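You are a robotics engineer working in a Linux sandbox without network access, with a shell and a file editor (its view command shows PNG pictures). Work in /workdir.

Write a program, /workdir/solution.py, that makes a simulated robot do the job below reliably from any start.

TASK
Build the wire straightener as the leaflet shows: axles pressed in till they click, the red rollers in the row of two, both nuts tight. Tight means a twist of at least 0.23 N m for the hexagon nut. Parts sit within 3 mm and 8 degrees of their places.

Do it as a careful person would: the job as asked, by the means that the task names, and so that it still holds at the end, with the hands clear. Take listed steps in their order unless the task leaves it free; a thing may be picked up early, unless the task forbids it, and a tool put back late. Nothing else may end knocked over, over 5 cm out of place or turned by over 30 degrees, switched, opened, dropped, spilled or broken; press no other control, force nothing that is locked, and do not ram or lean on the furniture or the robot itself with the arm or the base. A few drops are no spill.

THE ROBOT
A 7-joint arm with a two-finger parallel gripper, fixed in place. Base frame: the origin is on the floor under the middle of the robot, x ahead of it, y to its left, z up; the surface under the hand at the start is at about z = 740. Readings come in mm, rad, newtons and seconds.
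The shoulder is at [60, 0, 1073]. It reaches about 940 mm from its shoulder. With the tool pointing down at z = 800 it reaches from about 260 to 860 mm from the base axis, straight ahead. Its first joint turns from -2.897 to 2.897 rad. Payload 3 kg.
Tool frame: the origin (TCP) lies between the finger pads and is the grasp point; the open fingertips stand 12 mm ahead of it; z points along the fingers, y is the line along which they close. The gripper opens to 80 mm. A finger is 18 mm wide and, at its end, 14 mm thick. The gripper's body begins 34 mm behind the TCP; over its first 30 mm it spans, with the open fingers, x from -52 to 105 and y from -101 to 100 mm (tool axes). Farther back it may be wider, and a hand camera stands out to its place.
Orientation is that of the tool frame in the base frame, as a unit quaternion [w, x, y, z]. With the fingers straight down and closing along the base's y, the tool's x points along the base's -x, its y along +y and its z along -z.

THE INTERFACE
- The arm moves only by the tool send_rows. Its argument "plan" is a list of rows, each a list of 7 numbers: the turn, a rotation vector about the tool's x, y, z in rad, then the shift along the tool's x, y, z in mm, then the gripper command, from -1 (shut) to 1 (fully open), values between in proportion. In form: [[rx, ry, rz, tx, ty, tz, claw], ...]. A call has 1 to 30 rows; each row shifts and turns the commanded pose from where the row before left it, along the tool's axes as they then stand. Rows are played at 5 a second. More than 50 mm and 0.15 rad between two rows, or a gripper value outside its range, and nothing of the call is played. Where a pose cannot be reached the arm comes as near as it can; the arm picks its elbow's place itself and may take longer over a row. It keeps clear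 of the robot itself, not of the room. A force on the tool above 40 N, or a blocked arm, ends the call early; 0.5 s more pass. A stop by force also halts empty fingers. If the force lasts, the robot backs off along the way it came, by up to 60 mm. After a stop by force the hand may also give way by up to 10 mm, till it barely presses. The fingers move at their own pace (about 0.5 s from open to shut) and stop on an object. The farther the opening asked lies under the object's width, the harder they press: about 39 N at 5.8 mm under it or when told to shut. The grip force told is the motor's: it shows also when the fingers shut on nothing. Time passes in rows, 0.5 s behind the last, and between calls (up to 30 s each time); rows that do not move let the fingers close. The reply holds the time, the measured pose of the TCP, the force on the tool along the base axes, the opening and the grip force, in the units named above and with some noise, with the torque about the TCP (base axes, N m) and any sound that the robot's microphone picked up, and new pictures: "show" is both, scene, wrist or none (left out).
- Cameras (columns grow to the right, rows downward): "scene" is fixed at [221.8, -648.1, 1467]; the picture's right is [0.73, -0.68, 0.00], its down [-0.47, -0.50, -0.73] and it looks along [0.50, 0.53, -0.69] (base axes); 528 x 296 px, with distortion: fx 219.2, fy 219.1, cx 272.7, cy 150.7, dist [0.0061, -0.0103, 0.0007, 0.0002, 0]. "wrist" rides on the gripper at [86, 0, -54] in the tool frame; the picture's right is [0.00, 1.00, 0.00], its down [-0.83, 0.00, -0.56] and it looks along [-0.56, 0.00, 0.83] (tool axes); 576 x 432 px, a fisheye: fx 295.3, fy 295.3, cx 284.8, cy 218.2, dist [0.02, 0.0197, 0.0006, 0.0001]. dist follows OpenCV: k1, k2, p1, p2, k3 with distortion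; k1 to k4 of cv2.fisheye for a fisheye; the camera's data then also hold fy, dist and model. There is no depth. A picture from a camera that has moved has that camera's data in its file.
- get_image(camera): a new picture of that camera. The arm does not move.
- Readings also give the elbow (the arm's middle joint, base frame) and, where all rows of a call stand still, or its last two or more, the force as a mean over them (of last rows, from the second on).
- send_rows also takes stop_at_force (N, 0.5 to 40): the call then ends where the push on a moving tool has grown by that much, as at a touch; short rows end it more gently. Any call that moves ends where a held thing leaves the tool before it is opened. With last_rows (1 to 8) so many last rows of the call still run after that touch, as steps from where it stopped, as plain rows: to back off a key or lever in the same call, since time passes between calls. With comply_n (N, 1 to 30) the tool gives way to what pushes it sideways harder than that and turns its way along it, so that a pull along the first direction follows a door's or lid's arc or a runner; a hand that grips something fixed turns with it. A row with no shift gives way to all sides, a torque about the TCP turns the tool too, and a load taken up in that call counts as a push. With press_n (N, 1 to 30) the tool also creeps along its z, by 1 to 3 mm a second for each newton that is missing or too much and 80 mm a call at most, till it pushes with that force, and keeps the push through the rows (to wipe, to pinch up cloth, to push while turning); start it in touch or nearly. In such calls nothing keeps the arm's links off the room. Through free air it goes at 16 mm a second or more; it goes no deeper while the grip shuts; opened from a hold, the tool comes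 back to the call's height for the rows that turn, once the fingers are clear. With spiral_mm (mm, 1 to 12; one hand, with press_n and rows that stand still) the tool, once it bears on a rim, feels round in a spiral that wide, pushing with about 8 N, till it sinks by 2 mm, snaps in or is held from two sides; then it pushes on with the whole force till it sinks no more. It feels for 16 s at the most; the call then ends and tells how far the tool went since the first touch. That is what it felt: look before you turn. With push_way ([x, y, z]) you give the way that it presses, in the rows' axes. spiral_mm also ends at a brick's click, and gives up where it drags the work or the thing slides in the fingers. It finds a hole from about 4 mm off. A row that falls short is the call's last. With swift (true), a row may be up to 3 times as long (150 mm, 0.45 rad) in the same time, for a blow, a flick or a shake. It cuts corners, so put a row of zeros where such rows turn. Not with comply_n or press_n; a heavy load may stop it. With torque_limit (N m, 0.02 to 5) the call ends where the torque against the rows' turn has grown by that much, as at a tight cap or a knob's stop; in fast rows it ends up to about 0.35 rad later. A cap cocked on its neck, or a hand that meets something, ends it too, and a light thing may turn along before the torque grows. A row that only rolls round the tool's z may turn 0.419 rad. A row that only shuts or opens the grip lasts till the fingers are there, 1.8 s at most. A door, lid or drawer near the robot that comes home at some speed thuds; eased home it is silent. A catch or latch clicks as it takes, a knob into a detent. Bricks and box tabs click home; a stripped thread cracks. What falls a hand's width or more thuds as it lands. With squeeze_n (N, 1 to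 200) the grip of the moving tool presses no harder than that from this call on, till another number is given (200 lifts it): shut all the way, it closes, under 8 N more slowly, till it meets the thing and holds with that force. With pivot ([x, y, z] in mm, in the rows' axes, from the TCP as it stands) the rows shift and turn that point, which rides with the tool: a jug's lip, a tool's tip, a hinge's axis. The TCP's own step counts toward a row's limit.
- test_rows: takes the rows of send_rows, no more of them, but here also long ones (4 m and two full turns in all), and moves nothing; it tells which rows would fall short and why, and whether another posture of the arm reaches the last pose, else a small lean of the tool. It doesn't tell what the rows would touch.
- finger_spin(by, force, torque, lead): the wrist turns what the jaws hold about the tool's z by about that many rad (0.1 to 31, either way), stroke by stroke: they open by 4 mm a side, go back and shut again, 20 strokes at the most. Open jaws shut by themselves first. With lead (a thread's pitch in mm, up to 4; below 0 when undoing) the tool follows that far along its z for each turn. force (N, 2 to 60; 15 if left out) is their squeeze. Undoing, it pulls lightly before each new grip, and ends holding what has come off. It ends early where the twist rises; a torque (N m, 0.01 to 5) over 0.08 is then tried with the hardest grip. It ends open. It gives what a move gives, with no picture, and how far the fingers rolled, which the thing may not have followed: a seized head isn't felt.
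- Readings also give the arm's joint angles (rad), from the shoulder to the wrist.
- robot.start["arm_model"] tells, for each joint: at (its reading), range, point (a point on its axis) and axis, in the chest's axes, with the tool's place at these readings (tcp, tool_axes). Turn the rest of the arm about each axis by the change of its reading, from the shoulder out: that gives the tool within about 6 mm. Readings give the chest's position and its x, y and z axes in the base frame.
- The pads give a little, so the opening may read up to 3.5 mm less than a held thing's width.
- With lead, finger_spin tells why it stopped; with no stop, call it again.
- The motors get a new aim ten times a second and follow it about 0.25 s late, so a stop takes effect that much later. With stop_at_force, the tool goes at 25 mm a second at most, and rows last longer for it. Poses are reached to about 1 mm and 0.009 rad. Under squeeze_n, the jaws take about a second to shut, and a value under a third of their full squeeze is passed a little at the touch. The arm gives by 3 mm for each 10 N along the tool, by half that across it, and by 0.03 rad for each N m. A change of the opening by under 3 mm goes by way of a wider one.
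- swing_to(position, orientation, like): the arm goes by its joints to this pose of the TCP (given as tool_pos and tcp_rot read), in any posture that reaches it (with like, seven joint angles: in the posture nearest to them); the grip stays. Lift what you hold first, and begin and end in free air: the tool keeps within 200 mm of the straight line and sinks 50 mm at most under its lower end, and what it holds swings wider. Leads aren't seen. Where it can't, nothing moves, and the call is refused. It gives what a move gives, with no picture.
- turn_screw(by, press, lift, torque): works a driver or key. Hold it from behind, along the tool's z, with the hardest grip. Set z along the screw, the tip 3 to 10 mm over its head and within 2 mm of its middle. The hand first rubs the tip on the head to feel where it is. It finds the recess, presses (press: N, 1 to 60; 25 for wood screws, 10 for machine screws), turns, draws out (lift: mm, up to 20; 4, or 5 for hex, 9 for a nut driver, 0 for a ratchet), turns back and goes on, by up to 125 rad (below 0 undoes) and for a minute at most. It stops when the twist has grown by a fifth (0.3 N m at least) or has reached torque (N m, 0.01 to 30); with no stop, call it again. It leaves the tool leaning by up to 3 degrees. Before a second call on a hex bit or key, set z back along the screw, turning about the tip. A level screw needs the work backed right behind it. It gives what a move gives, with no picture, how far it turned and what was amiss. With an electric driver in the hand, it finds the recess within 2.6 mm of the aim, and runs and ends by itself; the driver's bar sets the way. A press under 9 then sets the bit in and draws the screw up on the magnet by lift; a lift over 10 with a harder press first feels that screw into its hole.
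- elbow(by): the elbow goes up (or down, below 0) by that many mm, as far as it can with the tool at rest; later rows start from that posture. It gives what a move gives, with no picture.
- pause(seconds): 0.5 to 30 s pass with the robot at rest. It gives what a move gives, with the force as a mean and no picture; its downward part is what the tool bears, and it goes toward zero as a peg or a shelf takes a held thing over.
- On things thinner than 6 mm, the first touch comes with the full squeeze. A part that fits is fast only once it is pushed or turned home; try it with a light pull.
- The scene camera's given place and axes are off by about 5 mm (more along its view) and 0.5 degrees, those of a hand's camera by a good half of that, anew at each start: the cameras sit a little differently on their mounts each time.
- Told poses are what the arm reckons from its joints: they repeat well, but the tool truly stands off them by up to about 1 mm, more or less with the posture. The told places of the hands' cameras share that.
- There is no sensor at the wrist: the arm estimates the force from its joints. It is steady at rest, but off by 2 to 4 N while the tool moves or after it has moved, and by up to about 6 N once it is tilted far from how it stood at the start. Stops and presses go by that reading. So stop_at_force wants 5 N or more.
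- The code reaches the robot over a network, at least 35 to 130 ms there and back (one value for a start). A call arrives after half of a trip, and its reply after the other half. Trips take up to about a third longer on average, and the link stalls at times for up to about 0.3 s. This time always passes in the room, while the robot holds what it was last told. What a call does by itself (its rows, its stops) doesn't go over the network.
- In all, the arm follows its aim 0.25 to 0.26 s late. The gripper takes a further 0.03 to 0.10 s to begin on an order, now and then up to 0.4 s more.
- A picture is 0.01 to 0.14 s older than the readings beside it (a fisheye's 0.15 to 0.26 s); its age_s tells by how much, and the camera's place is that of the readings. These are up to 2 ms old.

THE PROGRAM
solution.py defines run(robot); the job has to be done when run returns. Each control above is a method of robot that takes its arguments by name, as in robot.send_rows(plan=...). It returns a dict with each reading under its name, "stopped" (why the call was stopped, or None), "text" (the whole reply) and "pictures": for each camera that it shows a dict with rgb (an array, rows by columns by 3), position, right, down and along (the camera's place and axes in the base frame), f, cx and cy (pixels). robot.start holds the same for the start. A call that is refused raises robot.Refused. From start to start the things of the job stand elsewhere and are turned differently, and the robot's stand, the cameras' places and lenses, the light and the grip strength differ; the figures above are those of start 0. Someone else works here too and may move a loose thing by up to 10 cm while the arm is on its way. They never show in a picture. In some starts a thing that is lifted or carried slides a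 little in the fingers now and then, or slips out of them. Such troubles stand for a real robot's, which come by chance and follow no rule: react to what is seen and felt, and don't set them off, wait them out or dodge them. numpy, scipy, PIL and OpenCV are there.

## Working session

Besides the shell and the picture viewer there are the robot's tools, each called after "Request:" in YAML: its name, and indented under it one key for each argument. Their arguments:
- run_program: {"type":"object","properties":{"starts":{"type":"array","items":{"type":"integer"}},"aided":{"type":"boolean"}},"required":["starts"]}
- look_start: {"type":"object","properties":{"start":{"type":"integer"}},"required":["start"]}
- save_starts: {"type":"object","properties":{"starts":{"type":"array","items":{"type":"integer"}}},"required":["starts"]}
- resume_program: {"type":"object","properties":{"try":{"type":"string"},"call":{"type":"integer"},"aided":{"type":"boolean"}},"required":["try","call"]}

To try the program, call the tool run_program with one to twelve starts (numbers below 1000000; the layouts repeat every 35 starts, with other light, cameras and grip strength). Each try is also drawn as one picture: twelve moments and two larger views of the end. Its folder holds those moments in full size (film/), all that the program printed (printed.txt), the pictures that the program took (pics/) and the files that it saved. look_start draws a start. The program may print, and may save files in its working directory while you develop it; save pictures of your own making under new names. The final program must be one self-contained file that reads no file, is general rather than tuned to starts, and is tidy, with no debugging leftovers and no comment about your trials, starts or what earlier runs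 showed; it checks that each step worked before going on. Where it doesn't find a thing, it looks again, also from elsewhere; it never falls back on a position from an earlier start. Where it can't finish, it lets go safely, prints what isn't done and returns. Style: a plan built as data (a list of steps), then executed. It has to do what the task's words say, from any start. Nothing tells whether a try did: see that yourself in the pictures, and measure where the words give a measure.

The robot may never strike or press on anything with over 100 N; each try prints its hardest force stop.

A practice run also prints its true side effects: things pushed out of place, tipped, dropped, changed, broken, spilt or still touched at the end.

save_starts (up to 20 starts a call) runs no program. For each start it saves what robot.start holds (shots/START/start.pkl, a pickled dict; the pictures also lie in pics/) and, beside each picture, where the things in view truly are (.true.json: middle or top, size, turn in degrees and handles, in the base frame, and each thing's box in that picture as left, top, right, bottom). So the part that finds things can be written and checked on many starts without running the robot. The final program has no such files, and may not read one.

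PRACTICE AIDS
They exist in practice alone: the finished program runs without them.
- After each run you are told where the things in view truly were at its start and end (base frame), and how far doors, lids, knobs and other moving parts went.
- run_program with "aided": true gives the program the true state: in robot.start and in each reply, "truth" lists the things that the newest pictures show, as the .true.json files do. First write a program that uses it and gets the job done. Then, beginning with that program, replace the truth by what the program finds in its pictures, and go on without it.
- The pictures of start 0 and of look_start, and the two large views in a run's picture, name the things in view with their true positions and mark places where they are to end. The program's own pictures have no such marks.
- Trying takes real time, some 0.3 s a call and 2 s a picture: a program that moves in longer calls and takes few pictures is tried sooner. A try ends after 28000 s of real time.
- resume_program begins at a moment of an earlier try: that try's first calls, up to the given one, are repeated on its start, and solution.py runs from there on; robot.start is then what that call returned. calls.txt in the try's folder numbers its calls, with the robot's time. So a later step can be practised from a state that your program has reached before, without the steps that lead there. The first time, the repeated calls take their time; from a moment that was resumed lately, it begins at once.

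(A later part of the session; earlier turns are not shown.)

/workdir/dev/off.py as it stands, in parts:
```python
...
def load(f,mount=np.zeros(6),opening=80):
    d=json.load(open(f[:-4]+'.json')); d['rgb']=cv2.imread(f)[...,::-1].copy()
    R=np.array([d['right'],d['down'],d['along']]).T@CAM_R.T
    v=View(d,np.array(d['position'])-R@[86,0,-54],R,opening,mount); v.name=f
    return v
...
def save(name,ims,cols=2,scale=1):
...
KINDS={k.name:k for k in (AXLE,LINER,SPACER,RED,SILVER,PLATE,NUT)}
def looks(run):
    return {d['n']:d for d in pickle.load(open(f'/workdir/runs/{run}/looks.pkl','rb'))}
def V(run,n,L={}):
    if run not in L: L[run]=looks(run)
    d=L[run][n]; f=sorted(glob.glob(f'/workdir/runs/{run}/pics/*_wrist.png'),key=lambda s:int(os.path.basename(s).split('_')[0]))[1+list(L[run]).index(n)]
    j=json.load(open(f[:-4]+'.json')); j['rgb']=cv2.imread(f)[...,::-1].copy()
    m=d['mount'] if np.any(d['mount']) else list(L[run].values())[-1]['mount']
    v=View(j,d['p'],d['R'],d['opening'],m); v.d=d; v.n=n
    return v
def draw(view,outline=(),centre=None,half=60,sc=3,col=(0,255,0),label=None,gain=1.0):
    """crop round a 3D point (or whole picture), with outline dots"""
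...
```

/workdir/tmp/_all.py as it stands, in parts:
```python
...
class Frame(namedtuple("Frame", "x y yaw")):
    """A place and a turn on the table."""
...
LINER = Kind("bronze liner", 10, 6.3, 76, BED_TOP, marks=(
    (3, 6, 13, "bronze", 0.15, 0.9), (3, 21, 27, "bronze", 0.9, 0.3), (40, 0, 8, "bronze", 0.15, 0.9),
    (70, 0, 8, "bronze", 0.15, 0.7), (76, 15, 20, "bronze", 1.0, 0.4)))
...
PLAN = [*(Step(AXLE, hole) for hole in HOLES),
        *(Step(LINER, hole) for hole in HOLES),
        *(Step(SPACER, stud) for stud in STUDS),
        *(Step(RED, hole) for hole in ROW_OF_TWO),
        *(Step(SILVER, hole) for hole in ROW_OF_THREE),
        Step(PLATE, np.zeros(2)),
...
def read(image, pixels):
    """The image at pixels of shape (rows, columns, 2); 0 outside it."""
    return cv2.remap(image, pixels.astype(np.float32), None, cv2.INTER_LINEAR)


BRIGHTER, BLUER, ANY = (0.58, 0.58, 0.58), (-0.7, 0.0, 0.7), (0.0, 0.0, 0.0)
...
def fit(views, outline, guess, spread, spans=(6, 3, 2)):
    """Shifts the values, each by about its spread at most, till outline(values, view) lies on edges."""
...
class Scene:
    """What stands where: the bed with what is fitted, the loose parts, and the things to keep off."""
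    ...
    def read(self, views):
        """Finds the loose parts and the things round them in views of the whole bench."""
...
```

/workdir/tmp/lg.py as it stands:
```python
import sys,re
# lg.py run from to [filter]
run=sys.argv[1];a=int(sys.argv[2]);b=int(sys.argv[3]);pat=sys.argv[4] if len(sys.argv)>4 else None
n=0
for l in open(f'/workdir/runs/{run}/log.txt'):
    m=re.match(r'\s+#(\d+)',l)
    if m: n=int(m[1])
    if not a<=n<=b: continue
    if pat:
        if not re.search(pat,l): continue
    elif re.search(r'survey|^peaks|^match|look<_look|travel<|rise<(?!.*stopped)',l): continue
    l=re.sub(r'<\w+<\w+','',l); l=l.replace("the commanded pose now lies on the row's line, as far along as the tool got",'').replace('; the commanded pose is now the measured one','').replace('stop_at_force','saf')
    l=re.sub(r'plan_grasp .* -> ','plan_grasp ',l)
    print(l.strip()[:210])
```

Request:
resume_program:
  try: "011_start0"
  call: 39

```text
start 0: the program ran to its end; ended at 455 s after 324 calls; force stops 0; side effects: none; picture: runs/017_start0/film.png
truly, at the start (base frame, mm): straightener bed middle [519.0, -10.0, 800.0], turned -90.0 degrees; bronze liner middle [708.0, 260.0, 778.0], turned -117.0 degrees; silver grooved roller middle [608.0, -219.0, 776.0], turned 15.0 degrees; bronze liner middle [712.0, 430.0, 778.0], turned -47.0 degrees; silver grooved roller middle [475.0, -245.0, 776.0], turned 80.0 degrees; bronze liner middle [327.0, 169.0, 778.0], turned -40.0 degrees; silver grooved roller middle [650.0, -353.0, 776.0], turned 28.0 degrees; bronze liner middle [379.0, 297.0, 778.0], turned 179.0 degrees; red grooved roller middle [444.0, -507.0, 776.0], turned 56.0 degrees; bronze liner middle [621.0, 136.0, 778.0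], turned 179.0 degrees; red grooved roller middle [546.0, -426.0, 776.0], turned 113.0 degrees; black spacer tube middle [317.0, 370.0, 778.0], turned 111.0 degrees; black spacer tube middle [504.0, 232.0, 778.0], turned -83.0 degrees; top plate middle [381.0, -15.0, 754.0], turned -90.0 degrees; roller axle middle [597.0, 373.0, 794.0], turned -92.0 degrees; roller axle middle [596.0, 331.0, 794.0], turned -92.0 degrees
truly, at the end (base frame, mm): straightener bed middle [519.0, -10.0, 800.0], turned -90.0 degrees; bronze liner middle [708.0, 260.0, 778.0], turned -117.0 degrees; silver grooved roller middle [608.0, -219.0, 776.0], turned 15.0 degrees; bronze liner middle [712.0, 430.0, 778.0], turned -47.0 degrees; silver grooved roller middle [475.0, -245.0, 776.0], turned 80.0 degrees; bronze liner middle [327.0, 169.0, 778.0], turned -40.0 degrees; silver grooved roller middle [650.0, -353.0, 776.0], turned 28.0 degrees; bronze liner middle [379.0, 297.0, 778.0], turned 179.0 degrees; red grooved roller middle [444.0, -507.0, 776.0], turned 56.0 degrees; bronze liner middle [621.0, 136.0, 778.0], turned 179.0 degrees; red grooved roller middle [546.0, -426.0, 776.0], turned 113.0 degrees; black spacer tube middle [317.0, 370.0, 778.0], turned 111.0 degrees; black spacer tube middle [504.0, 232.0, 778.0], turned -83.0 degrees; top plate middle [381.0, -15.0, 754.0], turned -90.0 degrees; roller axle middle [597.0, 373.0, 794.0], turned -92.0 degrees; roller axle middle [596.0, 331.0, 794.0], turned -92.0 degrees
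[ 518.  -137.8  856.9] -0.48882867211329817 [0.218, 0.215, -0.483, 2.482, 0.264, 0.464, 0.0]
nut [ 516.9 -138.3] -28.2 0.72
open (np.float64(0.08499999999999999), np.float64(0.011180339887498947), [0.2, -1.0, 0.6], 0.1)
shut 16.4 [ 517.6 -138.5  854.3] (np.float64(0.201), np.float64(0.0094339811320566), [1.7, -1.7, 0.8], 38.9)
1 0.041 16.6 0.32 0.06 ([0.0, 0.6, 2.4], 39.2)
2 0.089 16.6 0.29 0.05 ([1.3, -0.5, 1.4], 39.7)
3 0.138 16.8 0.45 0.03 ([0.5, -0.4, 0.9], 39.0)
4 0.191 17.0 0.39 0.03 ([2.3, 0.0, 0.7], 38.6)
5 0.238 17.4 0.38 0.05 ([0.8, -0.9, 0.5], 39.2)
6 0.29 17.8 0.28 0.04 ([0.8, -0.1, 2.1], 39.5)
7 0.341 18.0 0.3 0.04 ([1.6, 0.2, 2.3], 38.9)
8 0.393 18.2 0.2 0.04 ([0.4, -0.4, 0.9], 38.5)
9 0.441 18.4 0.22 0.04 ([0.0, 0.6, 1.9], 38.9)
nut [ 517.2 -137.9] 27.1 0.74
open (np.float64(-0.047), np.float64(0.014866068747318505), [0.8, 0.0, 1.3], 0.0)
shut 16.4 [ 517.9 -138.   853.7] (np.float64(0.036), np.float64(0.012000000000000002), [1.8, -2.1, 1.4], 38.8)
1 0.038 16.6 0.33 0.04 ([1.2, -0.6, 1.6], 38.7)
2 0.085 17.0 0.39 0.03 ([3.3, -1.4, 1.5], 39.1)
3 0.136 17.2 0.31 0.03 ([0.7, -0.1, 1.8], 39.6)
4 0.188 17.6 0.23 0.02 ([0.0, 0.9, 2.1], 39.1)
5 0.241 17.9 0.33 0.06 ([1.5, -0.1, 1.4], 38.8)
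6 0.291 18.1 0.3 0.02 ([1.0, -0.4, 1.9], 39.3)
7 0.341 18.2 0.22 0.06 ([-1.7, 0.2, 1.6], 39.4)
8 0.389 18.5 0.29 0.01 ([0.9, -0.3, 1.5], 39.3)
9 0.439 18.6 0.32 0.02 ([-0.1, 0.2, 0.7], 38.8)
nut [ 517.1 -137.7] 26.9 0.72
open (np.float64(-0.078), np.float64(0.02315167380558045), [0.6, -0.3, 1.4], 0.0)
shut 16.4 [ 518.  -137.8  853. ] (np.float64(-0.048), np.float64(0.010770329614269008), [1.5, -2.2, 1.6], 38.7)
1 0.034 16.6 0.28 0.06 ([1.1, 0.2, 0.2], 38.9)
2 0.086 17.0 0.3 0.04 ([1.8, -0.7, 1.7], 38.9)
3 0.135 17.2 0.16 0.03 ([2.4, 0.5, 0.7], 38.8)
4 0.181 17.5 0.15 0.02 ([1.4, -0.6, 2.2], 38.5)
5 0.237 17.8 0.1 0.04 ([0.0, -0.4, 0.8], 38.7)
6 0.286 18.1 0.21 0.05 ([1.6, -0.1, 1.5], 38.9)
7 0.34 18.2 0.27 0.02 ([0.3, -0.9, 1.9], 39.1)
8 0.39 18.5 0.23 0.04 ([1.0, -0.2, 2.6], 39.2)
9 0.436 18.6 0.12 0.01 ([0.7, -0.1, 1.6], 38.7)
nut [ 516.7 -137.8] 26.9 0.78
```

```bash
cd /workdir && cat > tmp/t14.py <<'P'
exec(open('/workdir/dev/off.py').read())
r='016_start5'; L=looks(r); seen=set(); ims=[]
for n,d in L.items():
    if d['hold'] and d['who'].startswith('look<_look<look') and (d['hold']['kind'] not in seen or d['hold']['kind']=='top plate'):
        seen.add(d['hold']['kind']); ims.append(draw(V(r,n),sc=1,gain=1.2))
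ims.append(draw(V('016_start7',[n for n in looks('016_start7') if n>428][5]),sc=1))
save('tmp/a.png',ims,3)
P
rm -f tmp/a.png; python3 tmp/t14.py && echo ok; python3 tmp/lg.py 016_start6 355 460 | grep -v -E "grip n1|pick n|mount n|press" | cut -c1-200 | head -40; grep -E "^(peaks)" runs/016_start6/log.txt | tail -22 | cut -c1-150 | head -12
```

```text
ok
carry_out [ [red roller [-40.0, -29.0]]] -> None
plan_grasp [red roller@(909.5,149.6,0.0) Pose([909.5, 149.6, 796.0],0.79,-0.60)]
#366 t485.5 inspect n2  p[908.7, 149.6, 899.1] F[0.3, 2.9, 0.5] Mz-0.09 o63.7
fit_part [[V365 V367] red roller (910.0,150.1,0.0) 740.00] -> [(912.0,151.9,-0.0) 0.75]
SETBACK no part of that kind is within reach
plan_grasp [silver roller@(743.5,85.6,0.0) Pose([743.5, 85.6, 796.0],0.00,0.00)]
#372 t491.7 inspect n2  p[743.2, 85.9, 900.1] F[-0.5, 0.5, 0.2] Mz-0.05 o63.7
fit_part [[V371 V373] silver roller (743.0,87.1,0.0) 740.00] -> [(743.9,86.8,-0.0) 0.83]
plan_grasp [silver roller@(743.9,86.8,-0.0) Pose([743.9, 86.8, 796.0],0.00,0.00)]
pick [ [silver roller@(641.5,263.6,0.0) silver roller@(909.5,15.6,0.0) silver roller@(743.9,86.8,-0.0)]] -> None Hold(silver roller,[-0.38, -0.0, 55.5],0.000,0.000)
seat_pose [ [silver roller [-80.0, 29.0]]] -> Pose([524.5, 190.9, 816.5],-1.05,0.00)
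check_bed [ V384] -> True (488.9,268.8,134.3)
carry_out [ [silver roller [-80.0, 29.0]]] -> None
plan_grasp [silver roller@(641.5,263.6,0.0) Pose([641.5, 263.6, 796.0],0.52,0.00)]
#397 t523.6 inspect n2  p[642.0, 263.5, 900.2] F[-0.2, -0.5, -0.5] Mz-0.03 o63.7
fit_part [[V396 V398] silver roller (642.0,264.1,0.0) 740.00] -> [(642.9,264.7,-0.0) 0.93]
plan_grasp [silver roller@(642.9,264.7,-0.0) Pose([642.9, 264.7, 796.0],0.52,0.00)]
pick [ [silver roller@(642.9,264.7,-0.0) silver roller@(909.5,15.6,0.0)]] -> None Hold(silver roller,[0.2, -0.0, 56.3],0.000,0.524)
seat_pose [ [silver roller [0.0, 29.0]]] -> Pose([468.3, 248.4, 817.3],-0.79,0.00)
check_bed [ V409] -> True (488.8,268.7,134.3)
carry_out [ [silver roller [0.0, 29.0]]] -> None
plan_grasp [silver roller@(909.5,15.6,0.0) Pose([909.5, 15.6, 796.0],0.00,-0.40)]
#422 t556.7 inspect n2  p[909.6, 16.1, 900.0] F[-0.9, 2.8, -0.8] Mz-0.03 o63.7
SETBACK the silver roller is no longer where it was
read [ [V428 V430 V432 V434 V436 V438 V440 V442 V444 V446]] -> None [top plate@(354.8,218.7,137.5) silver roller@(909.8,15.7,0.0) nut@(499.8,89.7,0.0) nut@(747.8,-2.3,0.0)](346.8,530.7,139.8)
plan_grasp [silver roller@(909.8,15.7,0.0) Pose([909.8, 15.7, 796.0],0.26,-0.40)]
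#450 t601.0 inspect n2  p[909.5, 16.1, 900.0] F[1.0, 3.2, 1.3] Mz-0.29 o79.8
SETBACK the silver roller is no longer where it was
peaks [ arr 60 0.50] -> [[(909.8,149.7,0.0) 1.00]] 
peaks [ arr 60 0.50] -> [[(909.8,15.7,0.0) 1.00]] 
peaks [ arr 28 0.50] -> [] 
peaks [ arr 32 0.50] -> [] 
peaks [ arr 20 0.50] -> [[(421.8,477.7,0.0) 0.64] [(353.8,507.7,0.0) 0.57] [(327.8,529.7,0.0) 0.56] [(395.8,501.7,0.0) 0.56] [(377.8,487.7,0.0) 0.56] 
peaks [ arr 25.00 0.50] -> [[(499.8,89.7,0.0) 0.86] [(747.8,-2.3,0.0) 0.84] [(567.8,3.7,0.0) 0.51] [(953.8,17.7,0.0) 0.50]] 
peaks [ arr 16 0.30] -> [] 
peaks [ arr 60 0.50] -> [[(909.8,149.7,0.0) 1.00]] 
peaks [ arr 60 0.50] -> [[(909.8,15.7,0.0) 1.00]] 
peaks [ arr 28 0.50] -> [] 
peaks [ arr 32 0.50] -> [] 
peaks [ arr 20 0.50] -> [[(421.8,477.7,0.0) 0.64] [(353.8,507.7,0.0) 0.56] [(395.8,501.7,0.0) 0.56] [(377.8,487.7,0.0) 0.55] [(327.8,529.7,0.0) 0.55] 
```

View /workdir/tmp/a.png

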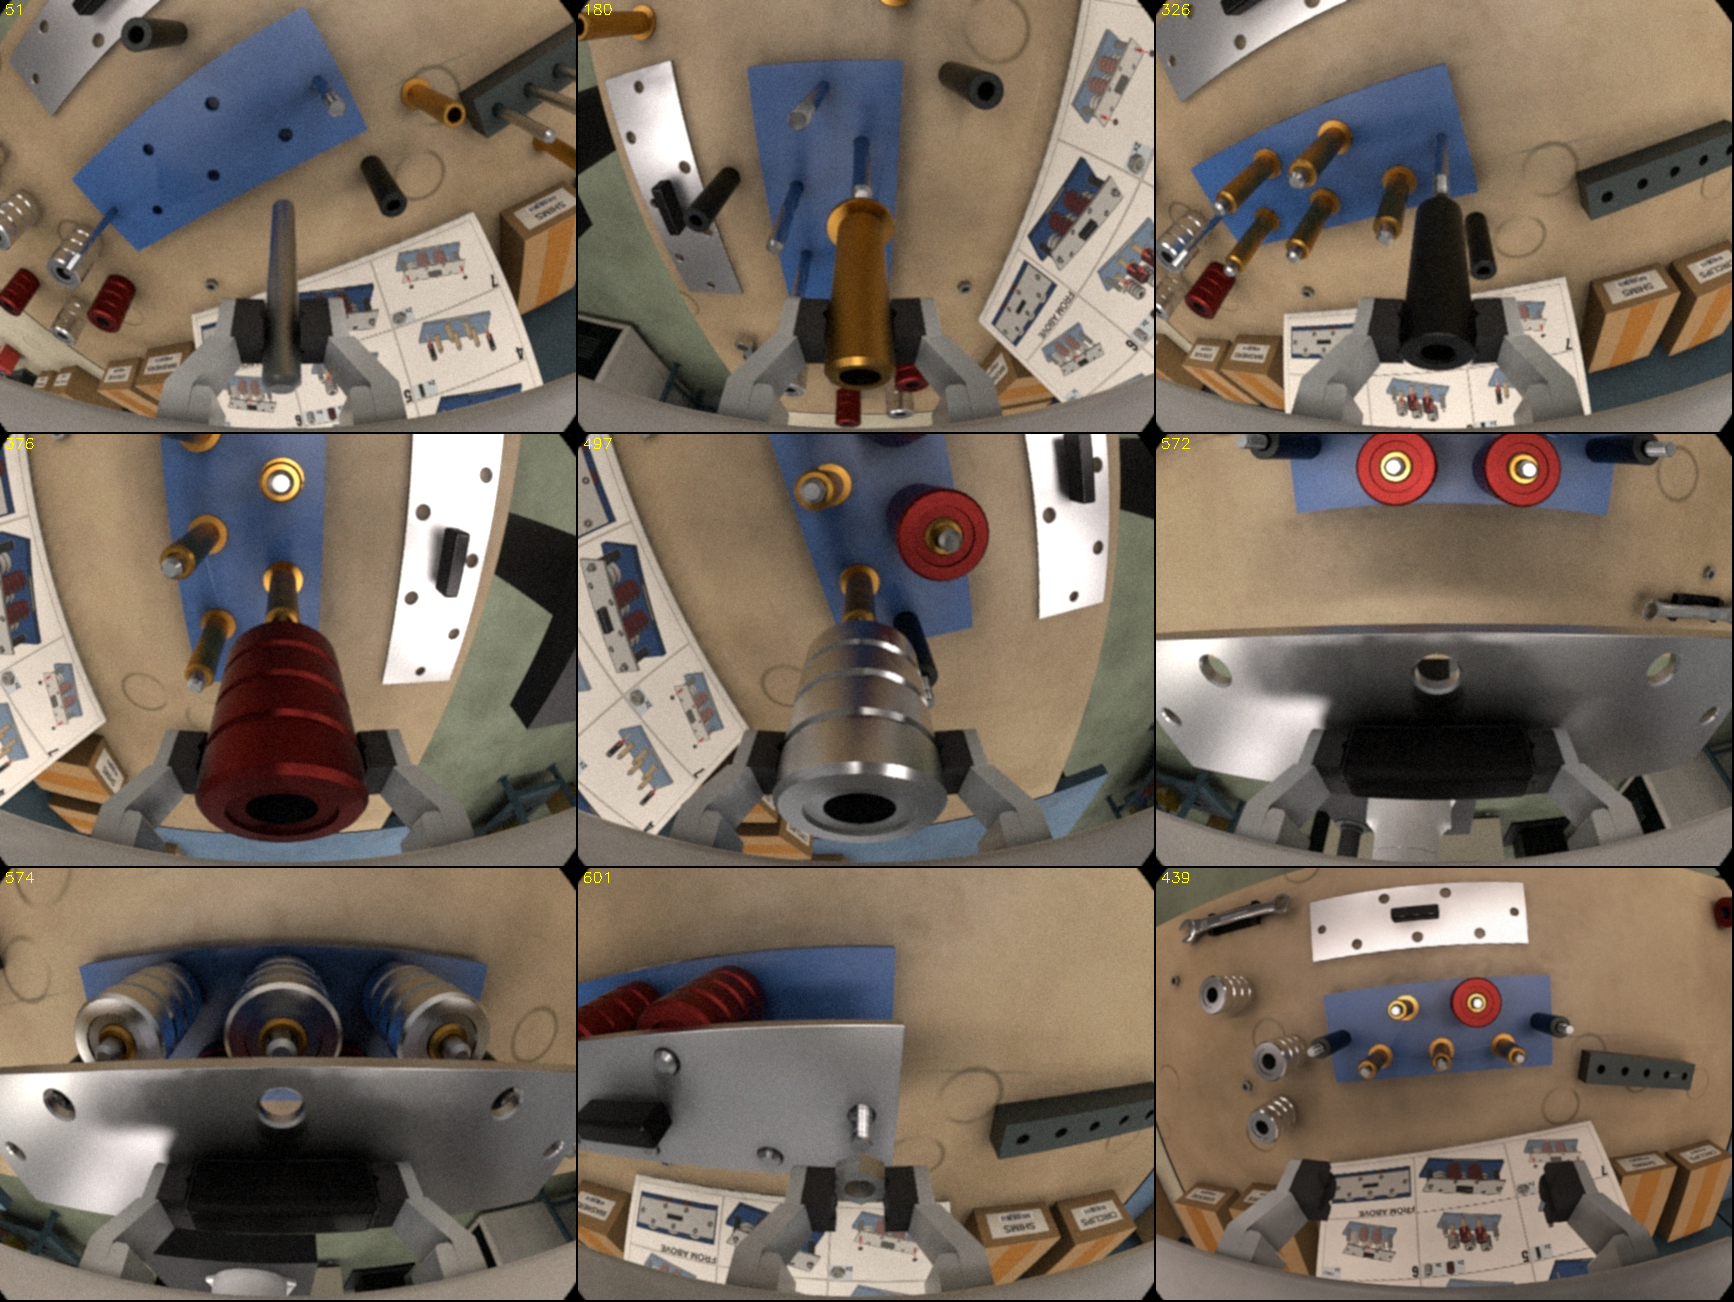

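```bash
cd /workdir && cat > tmp/t15.py <<'P'
exec(open('/workdir/dev/off.py').read())
def round_outline(kind, foot, axis, eye):
    out = eye - foot - axis * ((eye - foot) @ axis)
    distance = np.linalg.norm(out)
    out = out / distance
    across = np.cross(axis, out)
    def rim(height, radius, angles):
        return foot + height * axis + radius * (np.cos(angles)[:, None] * out + np.sin(angles)[:, None] * across)
    edge = np.arccos(min(kind.radius / distance, 0.9))
    heights = np.linspace(6, kind.height - 4, 14)[:, None]
    lines = [rim(0, kind.radius, np.array([side])) + heights * axis for side in (edge, -edge)]
    for height, radius, way in ((0.5, 16 if kind is LINER else kind.radius - 0.4, -1), (kind.height - 0.5, kind.radius - 0.4, 1)):
        facing = way * ((eye - foot) @ axis - height) > 0
        lines.append(rim(height, radius, np.linspace(-edge, edge, 16) + facing * np.pi))
        if kind.bore:
            lines.append(rim(height, kind.bore, np.linspace(0, 6.0, 16)) if facing else lines[-1])
    return [(line, ANY) for line in lines]
ims=[]
for r in sys.argv[1:]:
  L=looks(r); out=[]
  for n,d in L.items():
    if d['hold'] and d['who'].startswith('look<_look<look') and d['hold']['kind'] not in('top plate','nut') and d['opening']>3:
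        v=V(r,n); k=KINDS[d['hold']['kind']]; h=d['hold']; v.open=np.ones_like(v.open)
        def ol(x,view):
            R=Rotation.from_rotvec([0,x[1]-h['lean'],0]).as_matrix(); ax=R@[0,0,-1.]
            foot=Rotation.from_rotvec([0,x[1],0]).apply(h['foot'])-ax*x[0]+[x[3],x[2],0]
            return round_outline(k,view.tool_p+view.tool_R@foot,view.tool_R@ax,view.p)
        x,s=fit([v],ol,[0,0,0,0],[3,.02,.5,.1],(8,4,2))
        out.append(f'{k.name[:3]}{n}:{x[0]:+.1f},{x[1]*h["foot"][2]:+.1f},{x[2]:+.1f}/{s:.1f}')
        if len(ims)<12 and len(out)%3==1: ims.append(draw(v,ol(x,v),v.tool_p+v.tool_R@[0,0,20],125,1.7,gain=1.3))
  print(r,' '.join(out))
save('tmp/a.png',ims,4)
P
rm -f tmp/a.png; python3 tmp/t15.py 016_start{4,5,7,1,3} && echo ok
```

```text
016_start4 axl53:-0.2,-1.4,+0.9/0.7 axl80:-0.1,-1.9,+0.6/0.7 axl107:-0.1,-2.0,+0.2/0.7 axl132:-0.4,-2.1,+0.6/0.6 axl159:-0.3,-1.3,+1.0/0.7 bro186:-0.1,-0.0,+0.7/0.6
016_start5 axl51:-0.4,-2.4,+0.7/0.7 axl76:+0.5,-0.1,+0.1/0.8 axl101:+0.4,-0.7,-0.3/0.8 axl128:-0.0,-1.1,+0.5/0.7 axl155:-0.3,-2.6,+0.1/0.7 bro180:+0.2,+1.0,+0.9/0.5 bro205:-0.3,-0.1,+0.9/0.6 bro230:+0.0,+0.3,-0.3/0.7 bro255:-0.4,+0.2,-0.4/0.6 bro280:-0.4,+0.8,-0.5/0.5 bro301:-0.1,+0.7,+1.0/0.7 spa326:-0.9,+0.1,+0.4/0.7 spa351:-1.1,+0.2,+0.0/0.7 red376:+0.5,-1.2,-0.8/0.6 red401:+0.2,-1.0,+0.9/0.8 sil497:+1.5,-0.2,-0.6/0.5 sil522:+0.2,-1.1,-0.5/0.5 sil547:+0.2,-1.2,+0.6/0.6
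016_start7 axl53:+0.4,-1.5,-0.4/0.8 axl78:-0.1,-1.3,-0.1/0.7 axl103:+1.0,-1.0,+0.5/0.7 axl128:-0.4,-1.2,+0.4/0.8 axl155:-0.3,-1.9,-0.1/0.7 bro180:-0.5,-0.8,-1.2/0.6 bro205:+0.0,+0.0,+0.6/0.6 bro230:-0.5,-0.4,+0.4/0.6 bro255:-0.8,-0.7,+0.8/0.7 bro280:-1.0,-1.3,+0.6/0.6 bro301:-0.4,-0.2,-0.5/0.7 spa326:+0.1,+0.4,+0.1/0.7 spa351:+0.2,+0.5,-0.0/0.7 red377:+0.5,-1.8,+0.5/0.8 red405:-1.0,+0.2,+0.5/0.8 sil498:+1.2,-0.5,+0.5/0.6 sil523:+0.3,-0.8,-0.5/0.6 sil548:+0.2,-1.5,-1.0/0.5
016_start1 axl51:-0.5,-2.2,+0.1/0.8 axl78:+0.1,-1.4,-0.3/0.8 axl103:-0.6,-1.7,-0.1/0.8 axl128:-0.4,-1.6,-0.7/0.7 axl153:-0.6,-2.6,-0.5/0.7 bro180:-0.1,+0.3,+0.1/0.8
016_start3 axl53:-0.3,-1.5,+0.0/0.8 axl78:+0.0,-1.3,+0.0/0.7 axl103:+0.1,-1.1,+0.4/0.6 axl128:+0.1,-1.4,+0.3/0.7 axl153:+0.1,-1.1,+0.3/0.7 bro178:-0.6,-1.5,-0.4/0.5 bro203:-0.5,-1.7,-0.4/0.6 bro228:-0.4,-0.2,+0.9/0.6 bro253:-0.6,-1.3,+0.8/0.6 bro279:-0.1,+0.9,-0.7/0.7 spa304:+0.0,+0.3,-0.6/0.7 spa329:-0.3,+0.2,-0.3/0.7 red354:+0.6,-1.2,+1.1/0.8 red379:+1.0,-1.3,-0.4/0.8 sil404:+0.2,-1.1,+1.1/0.6 sil429:+0.1,-1.4,+1.2/0.6 sil454:+0.8,-0.6,-0.5/0.6
ok
```

View /workdir/tmp/a.png

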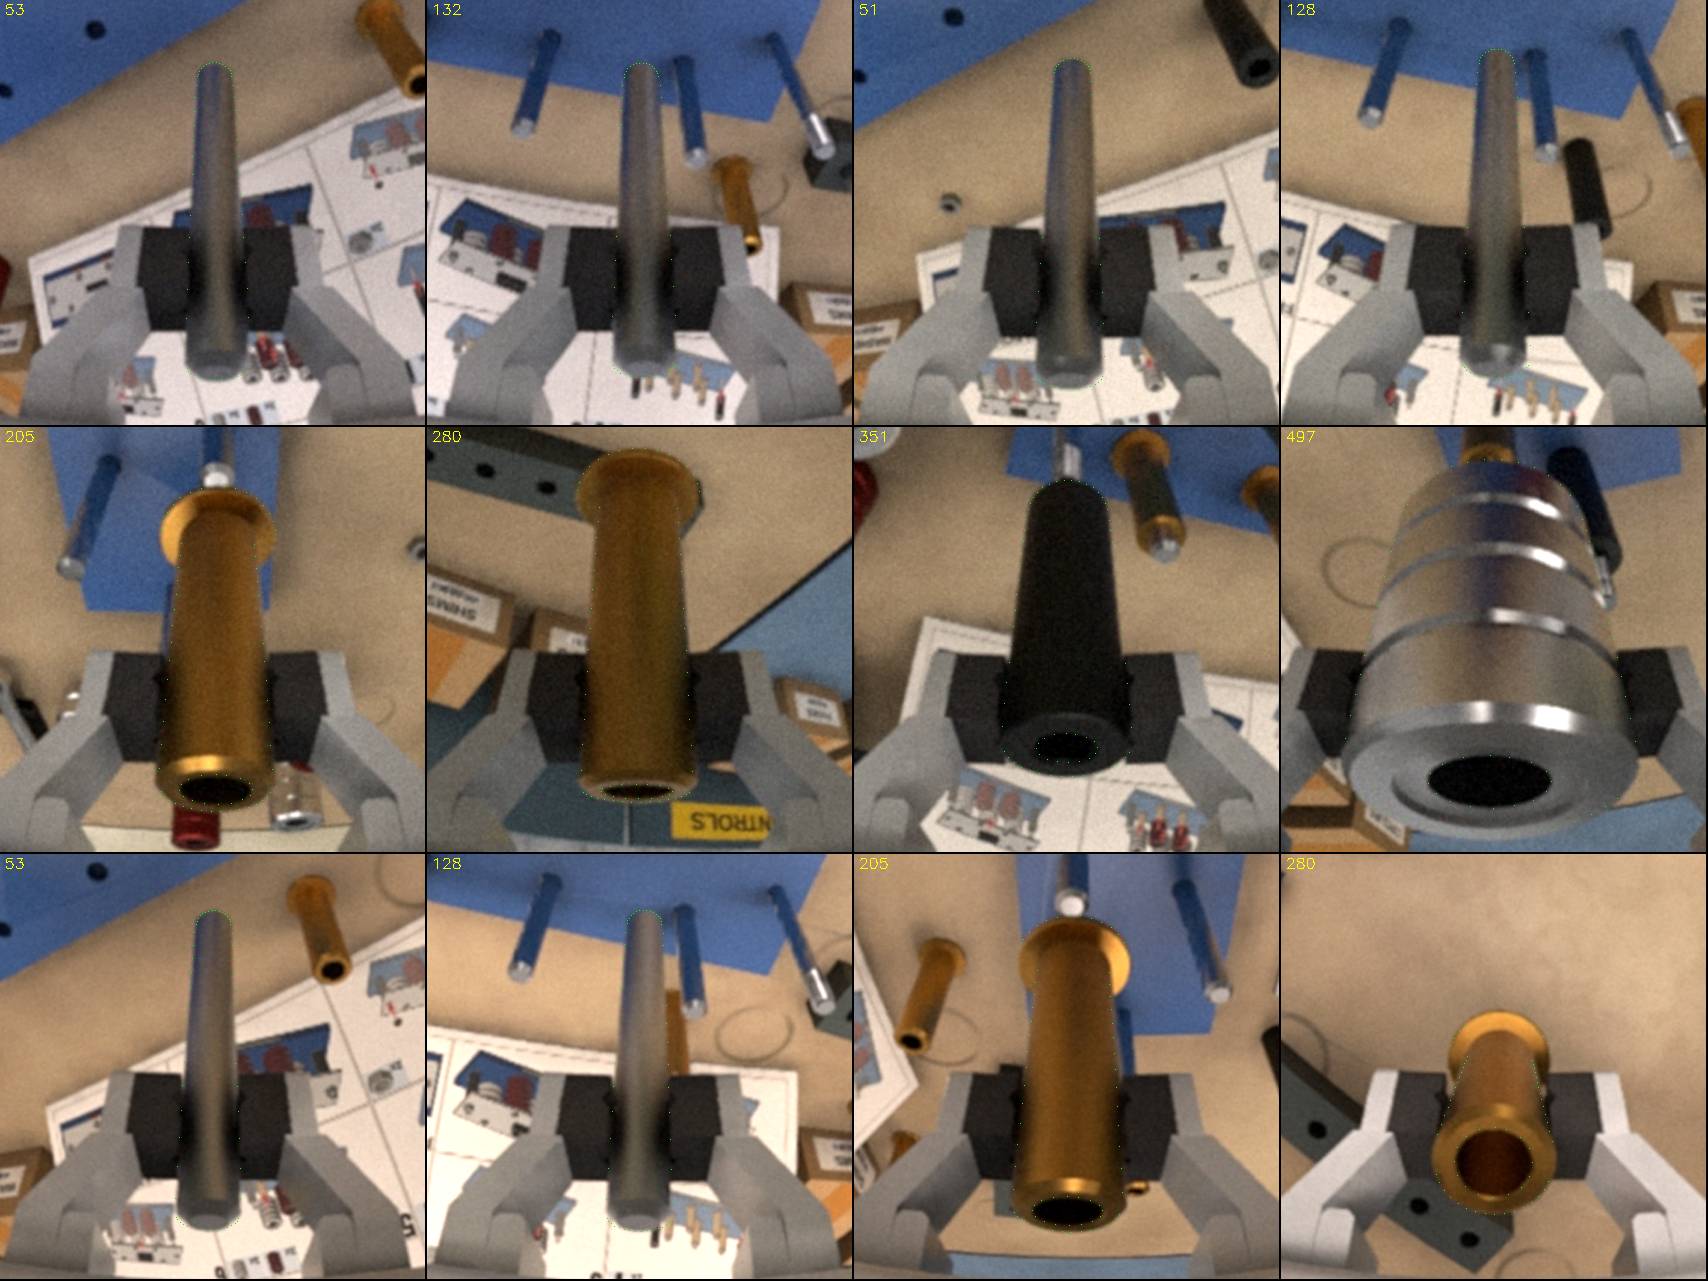

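```bash
cd /workdir && python3 - <<'P'
import pickle,numpy as np
np.set_printoptions(precision=3,suppress=True)
for s in (0,3):
    d=pickle.load(open(f'shots/{s}/start.pkl','rb')); m=d['arm_model']
    if s==0: print(m)
P
grep -E "look<_look<look.*o(5[0-9]|2[0-9]|1[0-9]|60)\.[0-9] " runs/016_start3/log.txt | sed -E 's/.*F\[/[/' | tr -d '\n' | cut -c1-1500; echo; sed -n '/#366 /,/#372 /p' runs/016_start6/log.txt | cut -c1-220
cat > tmp/t16.py <<'P'
exec(open('/workdir/dev/off.py').read())
r='016_start6'
L=looks(r); vs=[V(r,n) for n in range(428,447,2)]
s=Scene(); s.bed=Frame(*vs[0].d['bed']); s.done=PLAN[:12]
s.read(vs)
save('tmp/a.png',[draw(V(r,n),[(s.fixtures[s.fixtures[:,2]>823],)],sc=1,gain=1.2) for n in (365,367,421,423,434,436)],3)
P
rm -f tmp/a.png; python3 tmp/t16.py && echo ok
```

```text
{'at': [0.67893, -0.36233, 0.01484, 2.44905, 0.00628, 1.05505, 0.68941], 'range': [[-2.86234, 2.86234], [-1.72788, 1.72788], [-2.86234, 2.86234], [0.10472, 3.03687], [-2.86234, 2.86234], [-0.57596, 3.12414], [-3.64774, 2.07694]], 'point': [[60.0, 0.0, 0.0], [60.0, 0.0, 0.0], [-27.2, -70.3, 295.5], [32.1, -20.9, 324.7], [320.8, 217.9, 207.0], [320.8, 217.9, 207.0], [388.7, 273.9, 100.0]], 'axis': [[0.0, 0.0, 1.0], [-0.6279, 0.7783, 0.0], [-0.2758, -0.2225, 0.9351], [-0.6387, 0.7695, -0.0053], [0.671, 0.5535, -0.4934], [-0.6363, 0.7715, 0.0002], [-0.0003, 0.0, -1.0]], 'slides': [False, False, False, False, False, False, False], 'tcp': [388.7, 273.9, 0.0], 'tool_axes': [[-1.0, -0.0003, 0.0003], [-0.0003, 1.0, 0.0], [-0.0003, 0.0, -1.0]]}
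[-0.4, -2.9, -1.5] Mz0.01 o11.5 [0.9, -3.1, -1.6] Mz-0.08 o23.5 [0.3, -1.5, -2.2] Mz0.04 o11.5 [1.0, -2.2, -1.6] Mz-0.1 o23.5 [-0.7, -2.2, 0.6] Mz-0.02 o11.5 [0.9, -1.4, 0.7] Mz-0.17 o23.5 [-0.8, -1.9, -2.0] Mz-0.11 o11.5 [0.4, -0.6, -0.9] Mz-0.06 o23.5 [0.7, -1.7, -0.9] Mz0.04 o11.5 [0.3, -1.8, -2.9] Mz-0.15 o23.5 [-0.7, -1.3, -1.9] Mz-0.04 o20.7 [0.9, -2.7, -2.0] Mz-0.04 o20.7 [-0.4, -1.5, -2.6] Mz-0.01 o20.9 [0.8, -1.4, -3.2] Mz-0.07 o20.9 [1.4, -2.4, -1.5] Mz0.11 o20.7 [0.7, -1.5, -0.8] Mz0.04 o23.5 [0.6, -1.6, -0.6] Mz0.01 o23.5 [-0.8, -0.6, -6.6] Mz-0.19 o51.8 [0.2, -1.2, -3.8] Mz-0.05 o51.8 [0.5, -1.6, -3.8] Mz-0.08 o51.5 [-0.7, -1.7, -4.6] Mz0.07 o51.3 [0.8, -0.1, -3.3] Mz0.15 o51.3 [-0.3, -1.5, -5.2] Mz-0.06 o59.8 [-0.2, -1.8, -4.3] Mz-0.12 o59.8 [2.0, -1.6, 0.5] Mz-0.04 o16.6 [1.5, -0.1, -2.8] Mz0.05 o29.4 [0.3, -1.0, 0.3] Mz0.16 o16.6 

  #366 t485.5 inspect<pick<carry_out n2  p[908.7, 149.6, 899.1] F[0.3, 2.9, 0.5] Mz-0.09 o63.7 
  #367 t486.3 look<_look<inspect n1  p[908.7, 149.8, 899.2] F[0.4, 3.0, 0.5] Mz-0.07 o63.7 
peaks [ arr 16 0.30] -> [[(910.0,150.1,0.0) 1.00]] 
fit_part [[V365 V367] red roller (910.0,150.1,0.0) 740.00] -> [(912.0,151.9,-0.0) 0.75] 
SETBACK no part of that kind is within reach
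plan_grasp [ [silver roller@(641.5,263.6,0.0) silver roller@(909.5,15.6,0.0) silver roller@(743.5,85.6,0.0)]] -> [silver roller@(743.5,85.6,0.0) Pose([743.5, 85.6, 796.0],0.00,0.00)] 
  #369 t487.6 rise<travel<look n2  p[908.9, 149.3, 928.9] F[1.6, 1.8, -0.7] Mz0.02 o63.7 
  #370 t489.9 travel<look<inspect n9  p[737.5, 134.9, 929.9] F[-0.4, 0.5, -0.7] Mz-0.02 o63.7 
  #371 t490.7 look<_look<look n1  p[737.5, 134.9, 930.1] F[-0.4, 0.3, -1.0] Mz0.0 o63.7 
  #372 t491.7 inspect<pick<carry_out n2  p[743.2, 85.9, 900.1] F[-0.5, 0.5, 0.2] Mz-0.05 o63.7 
ok
```

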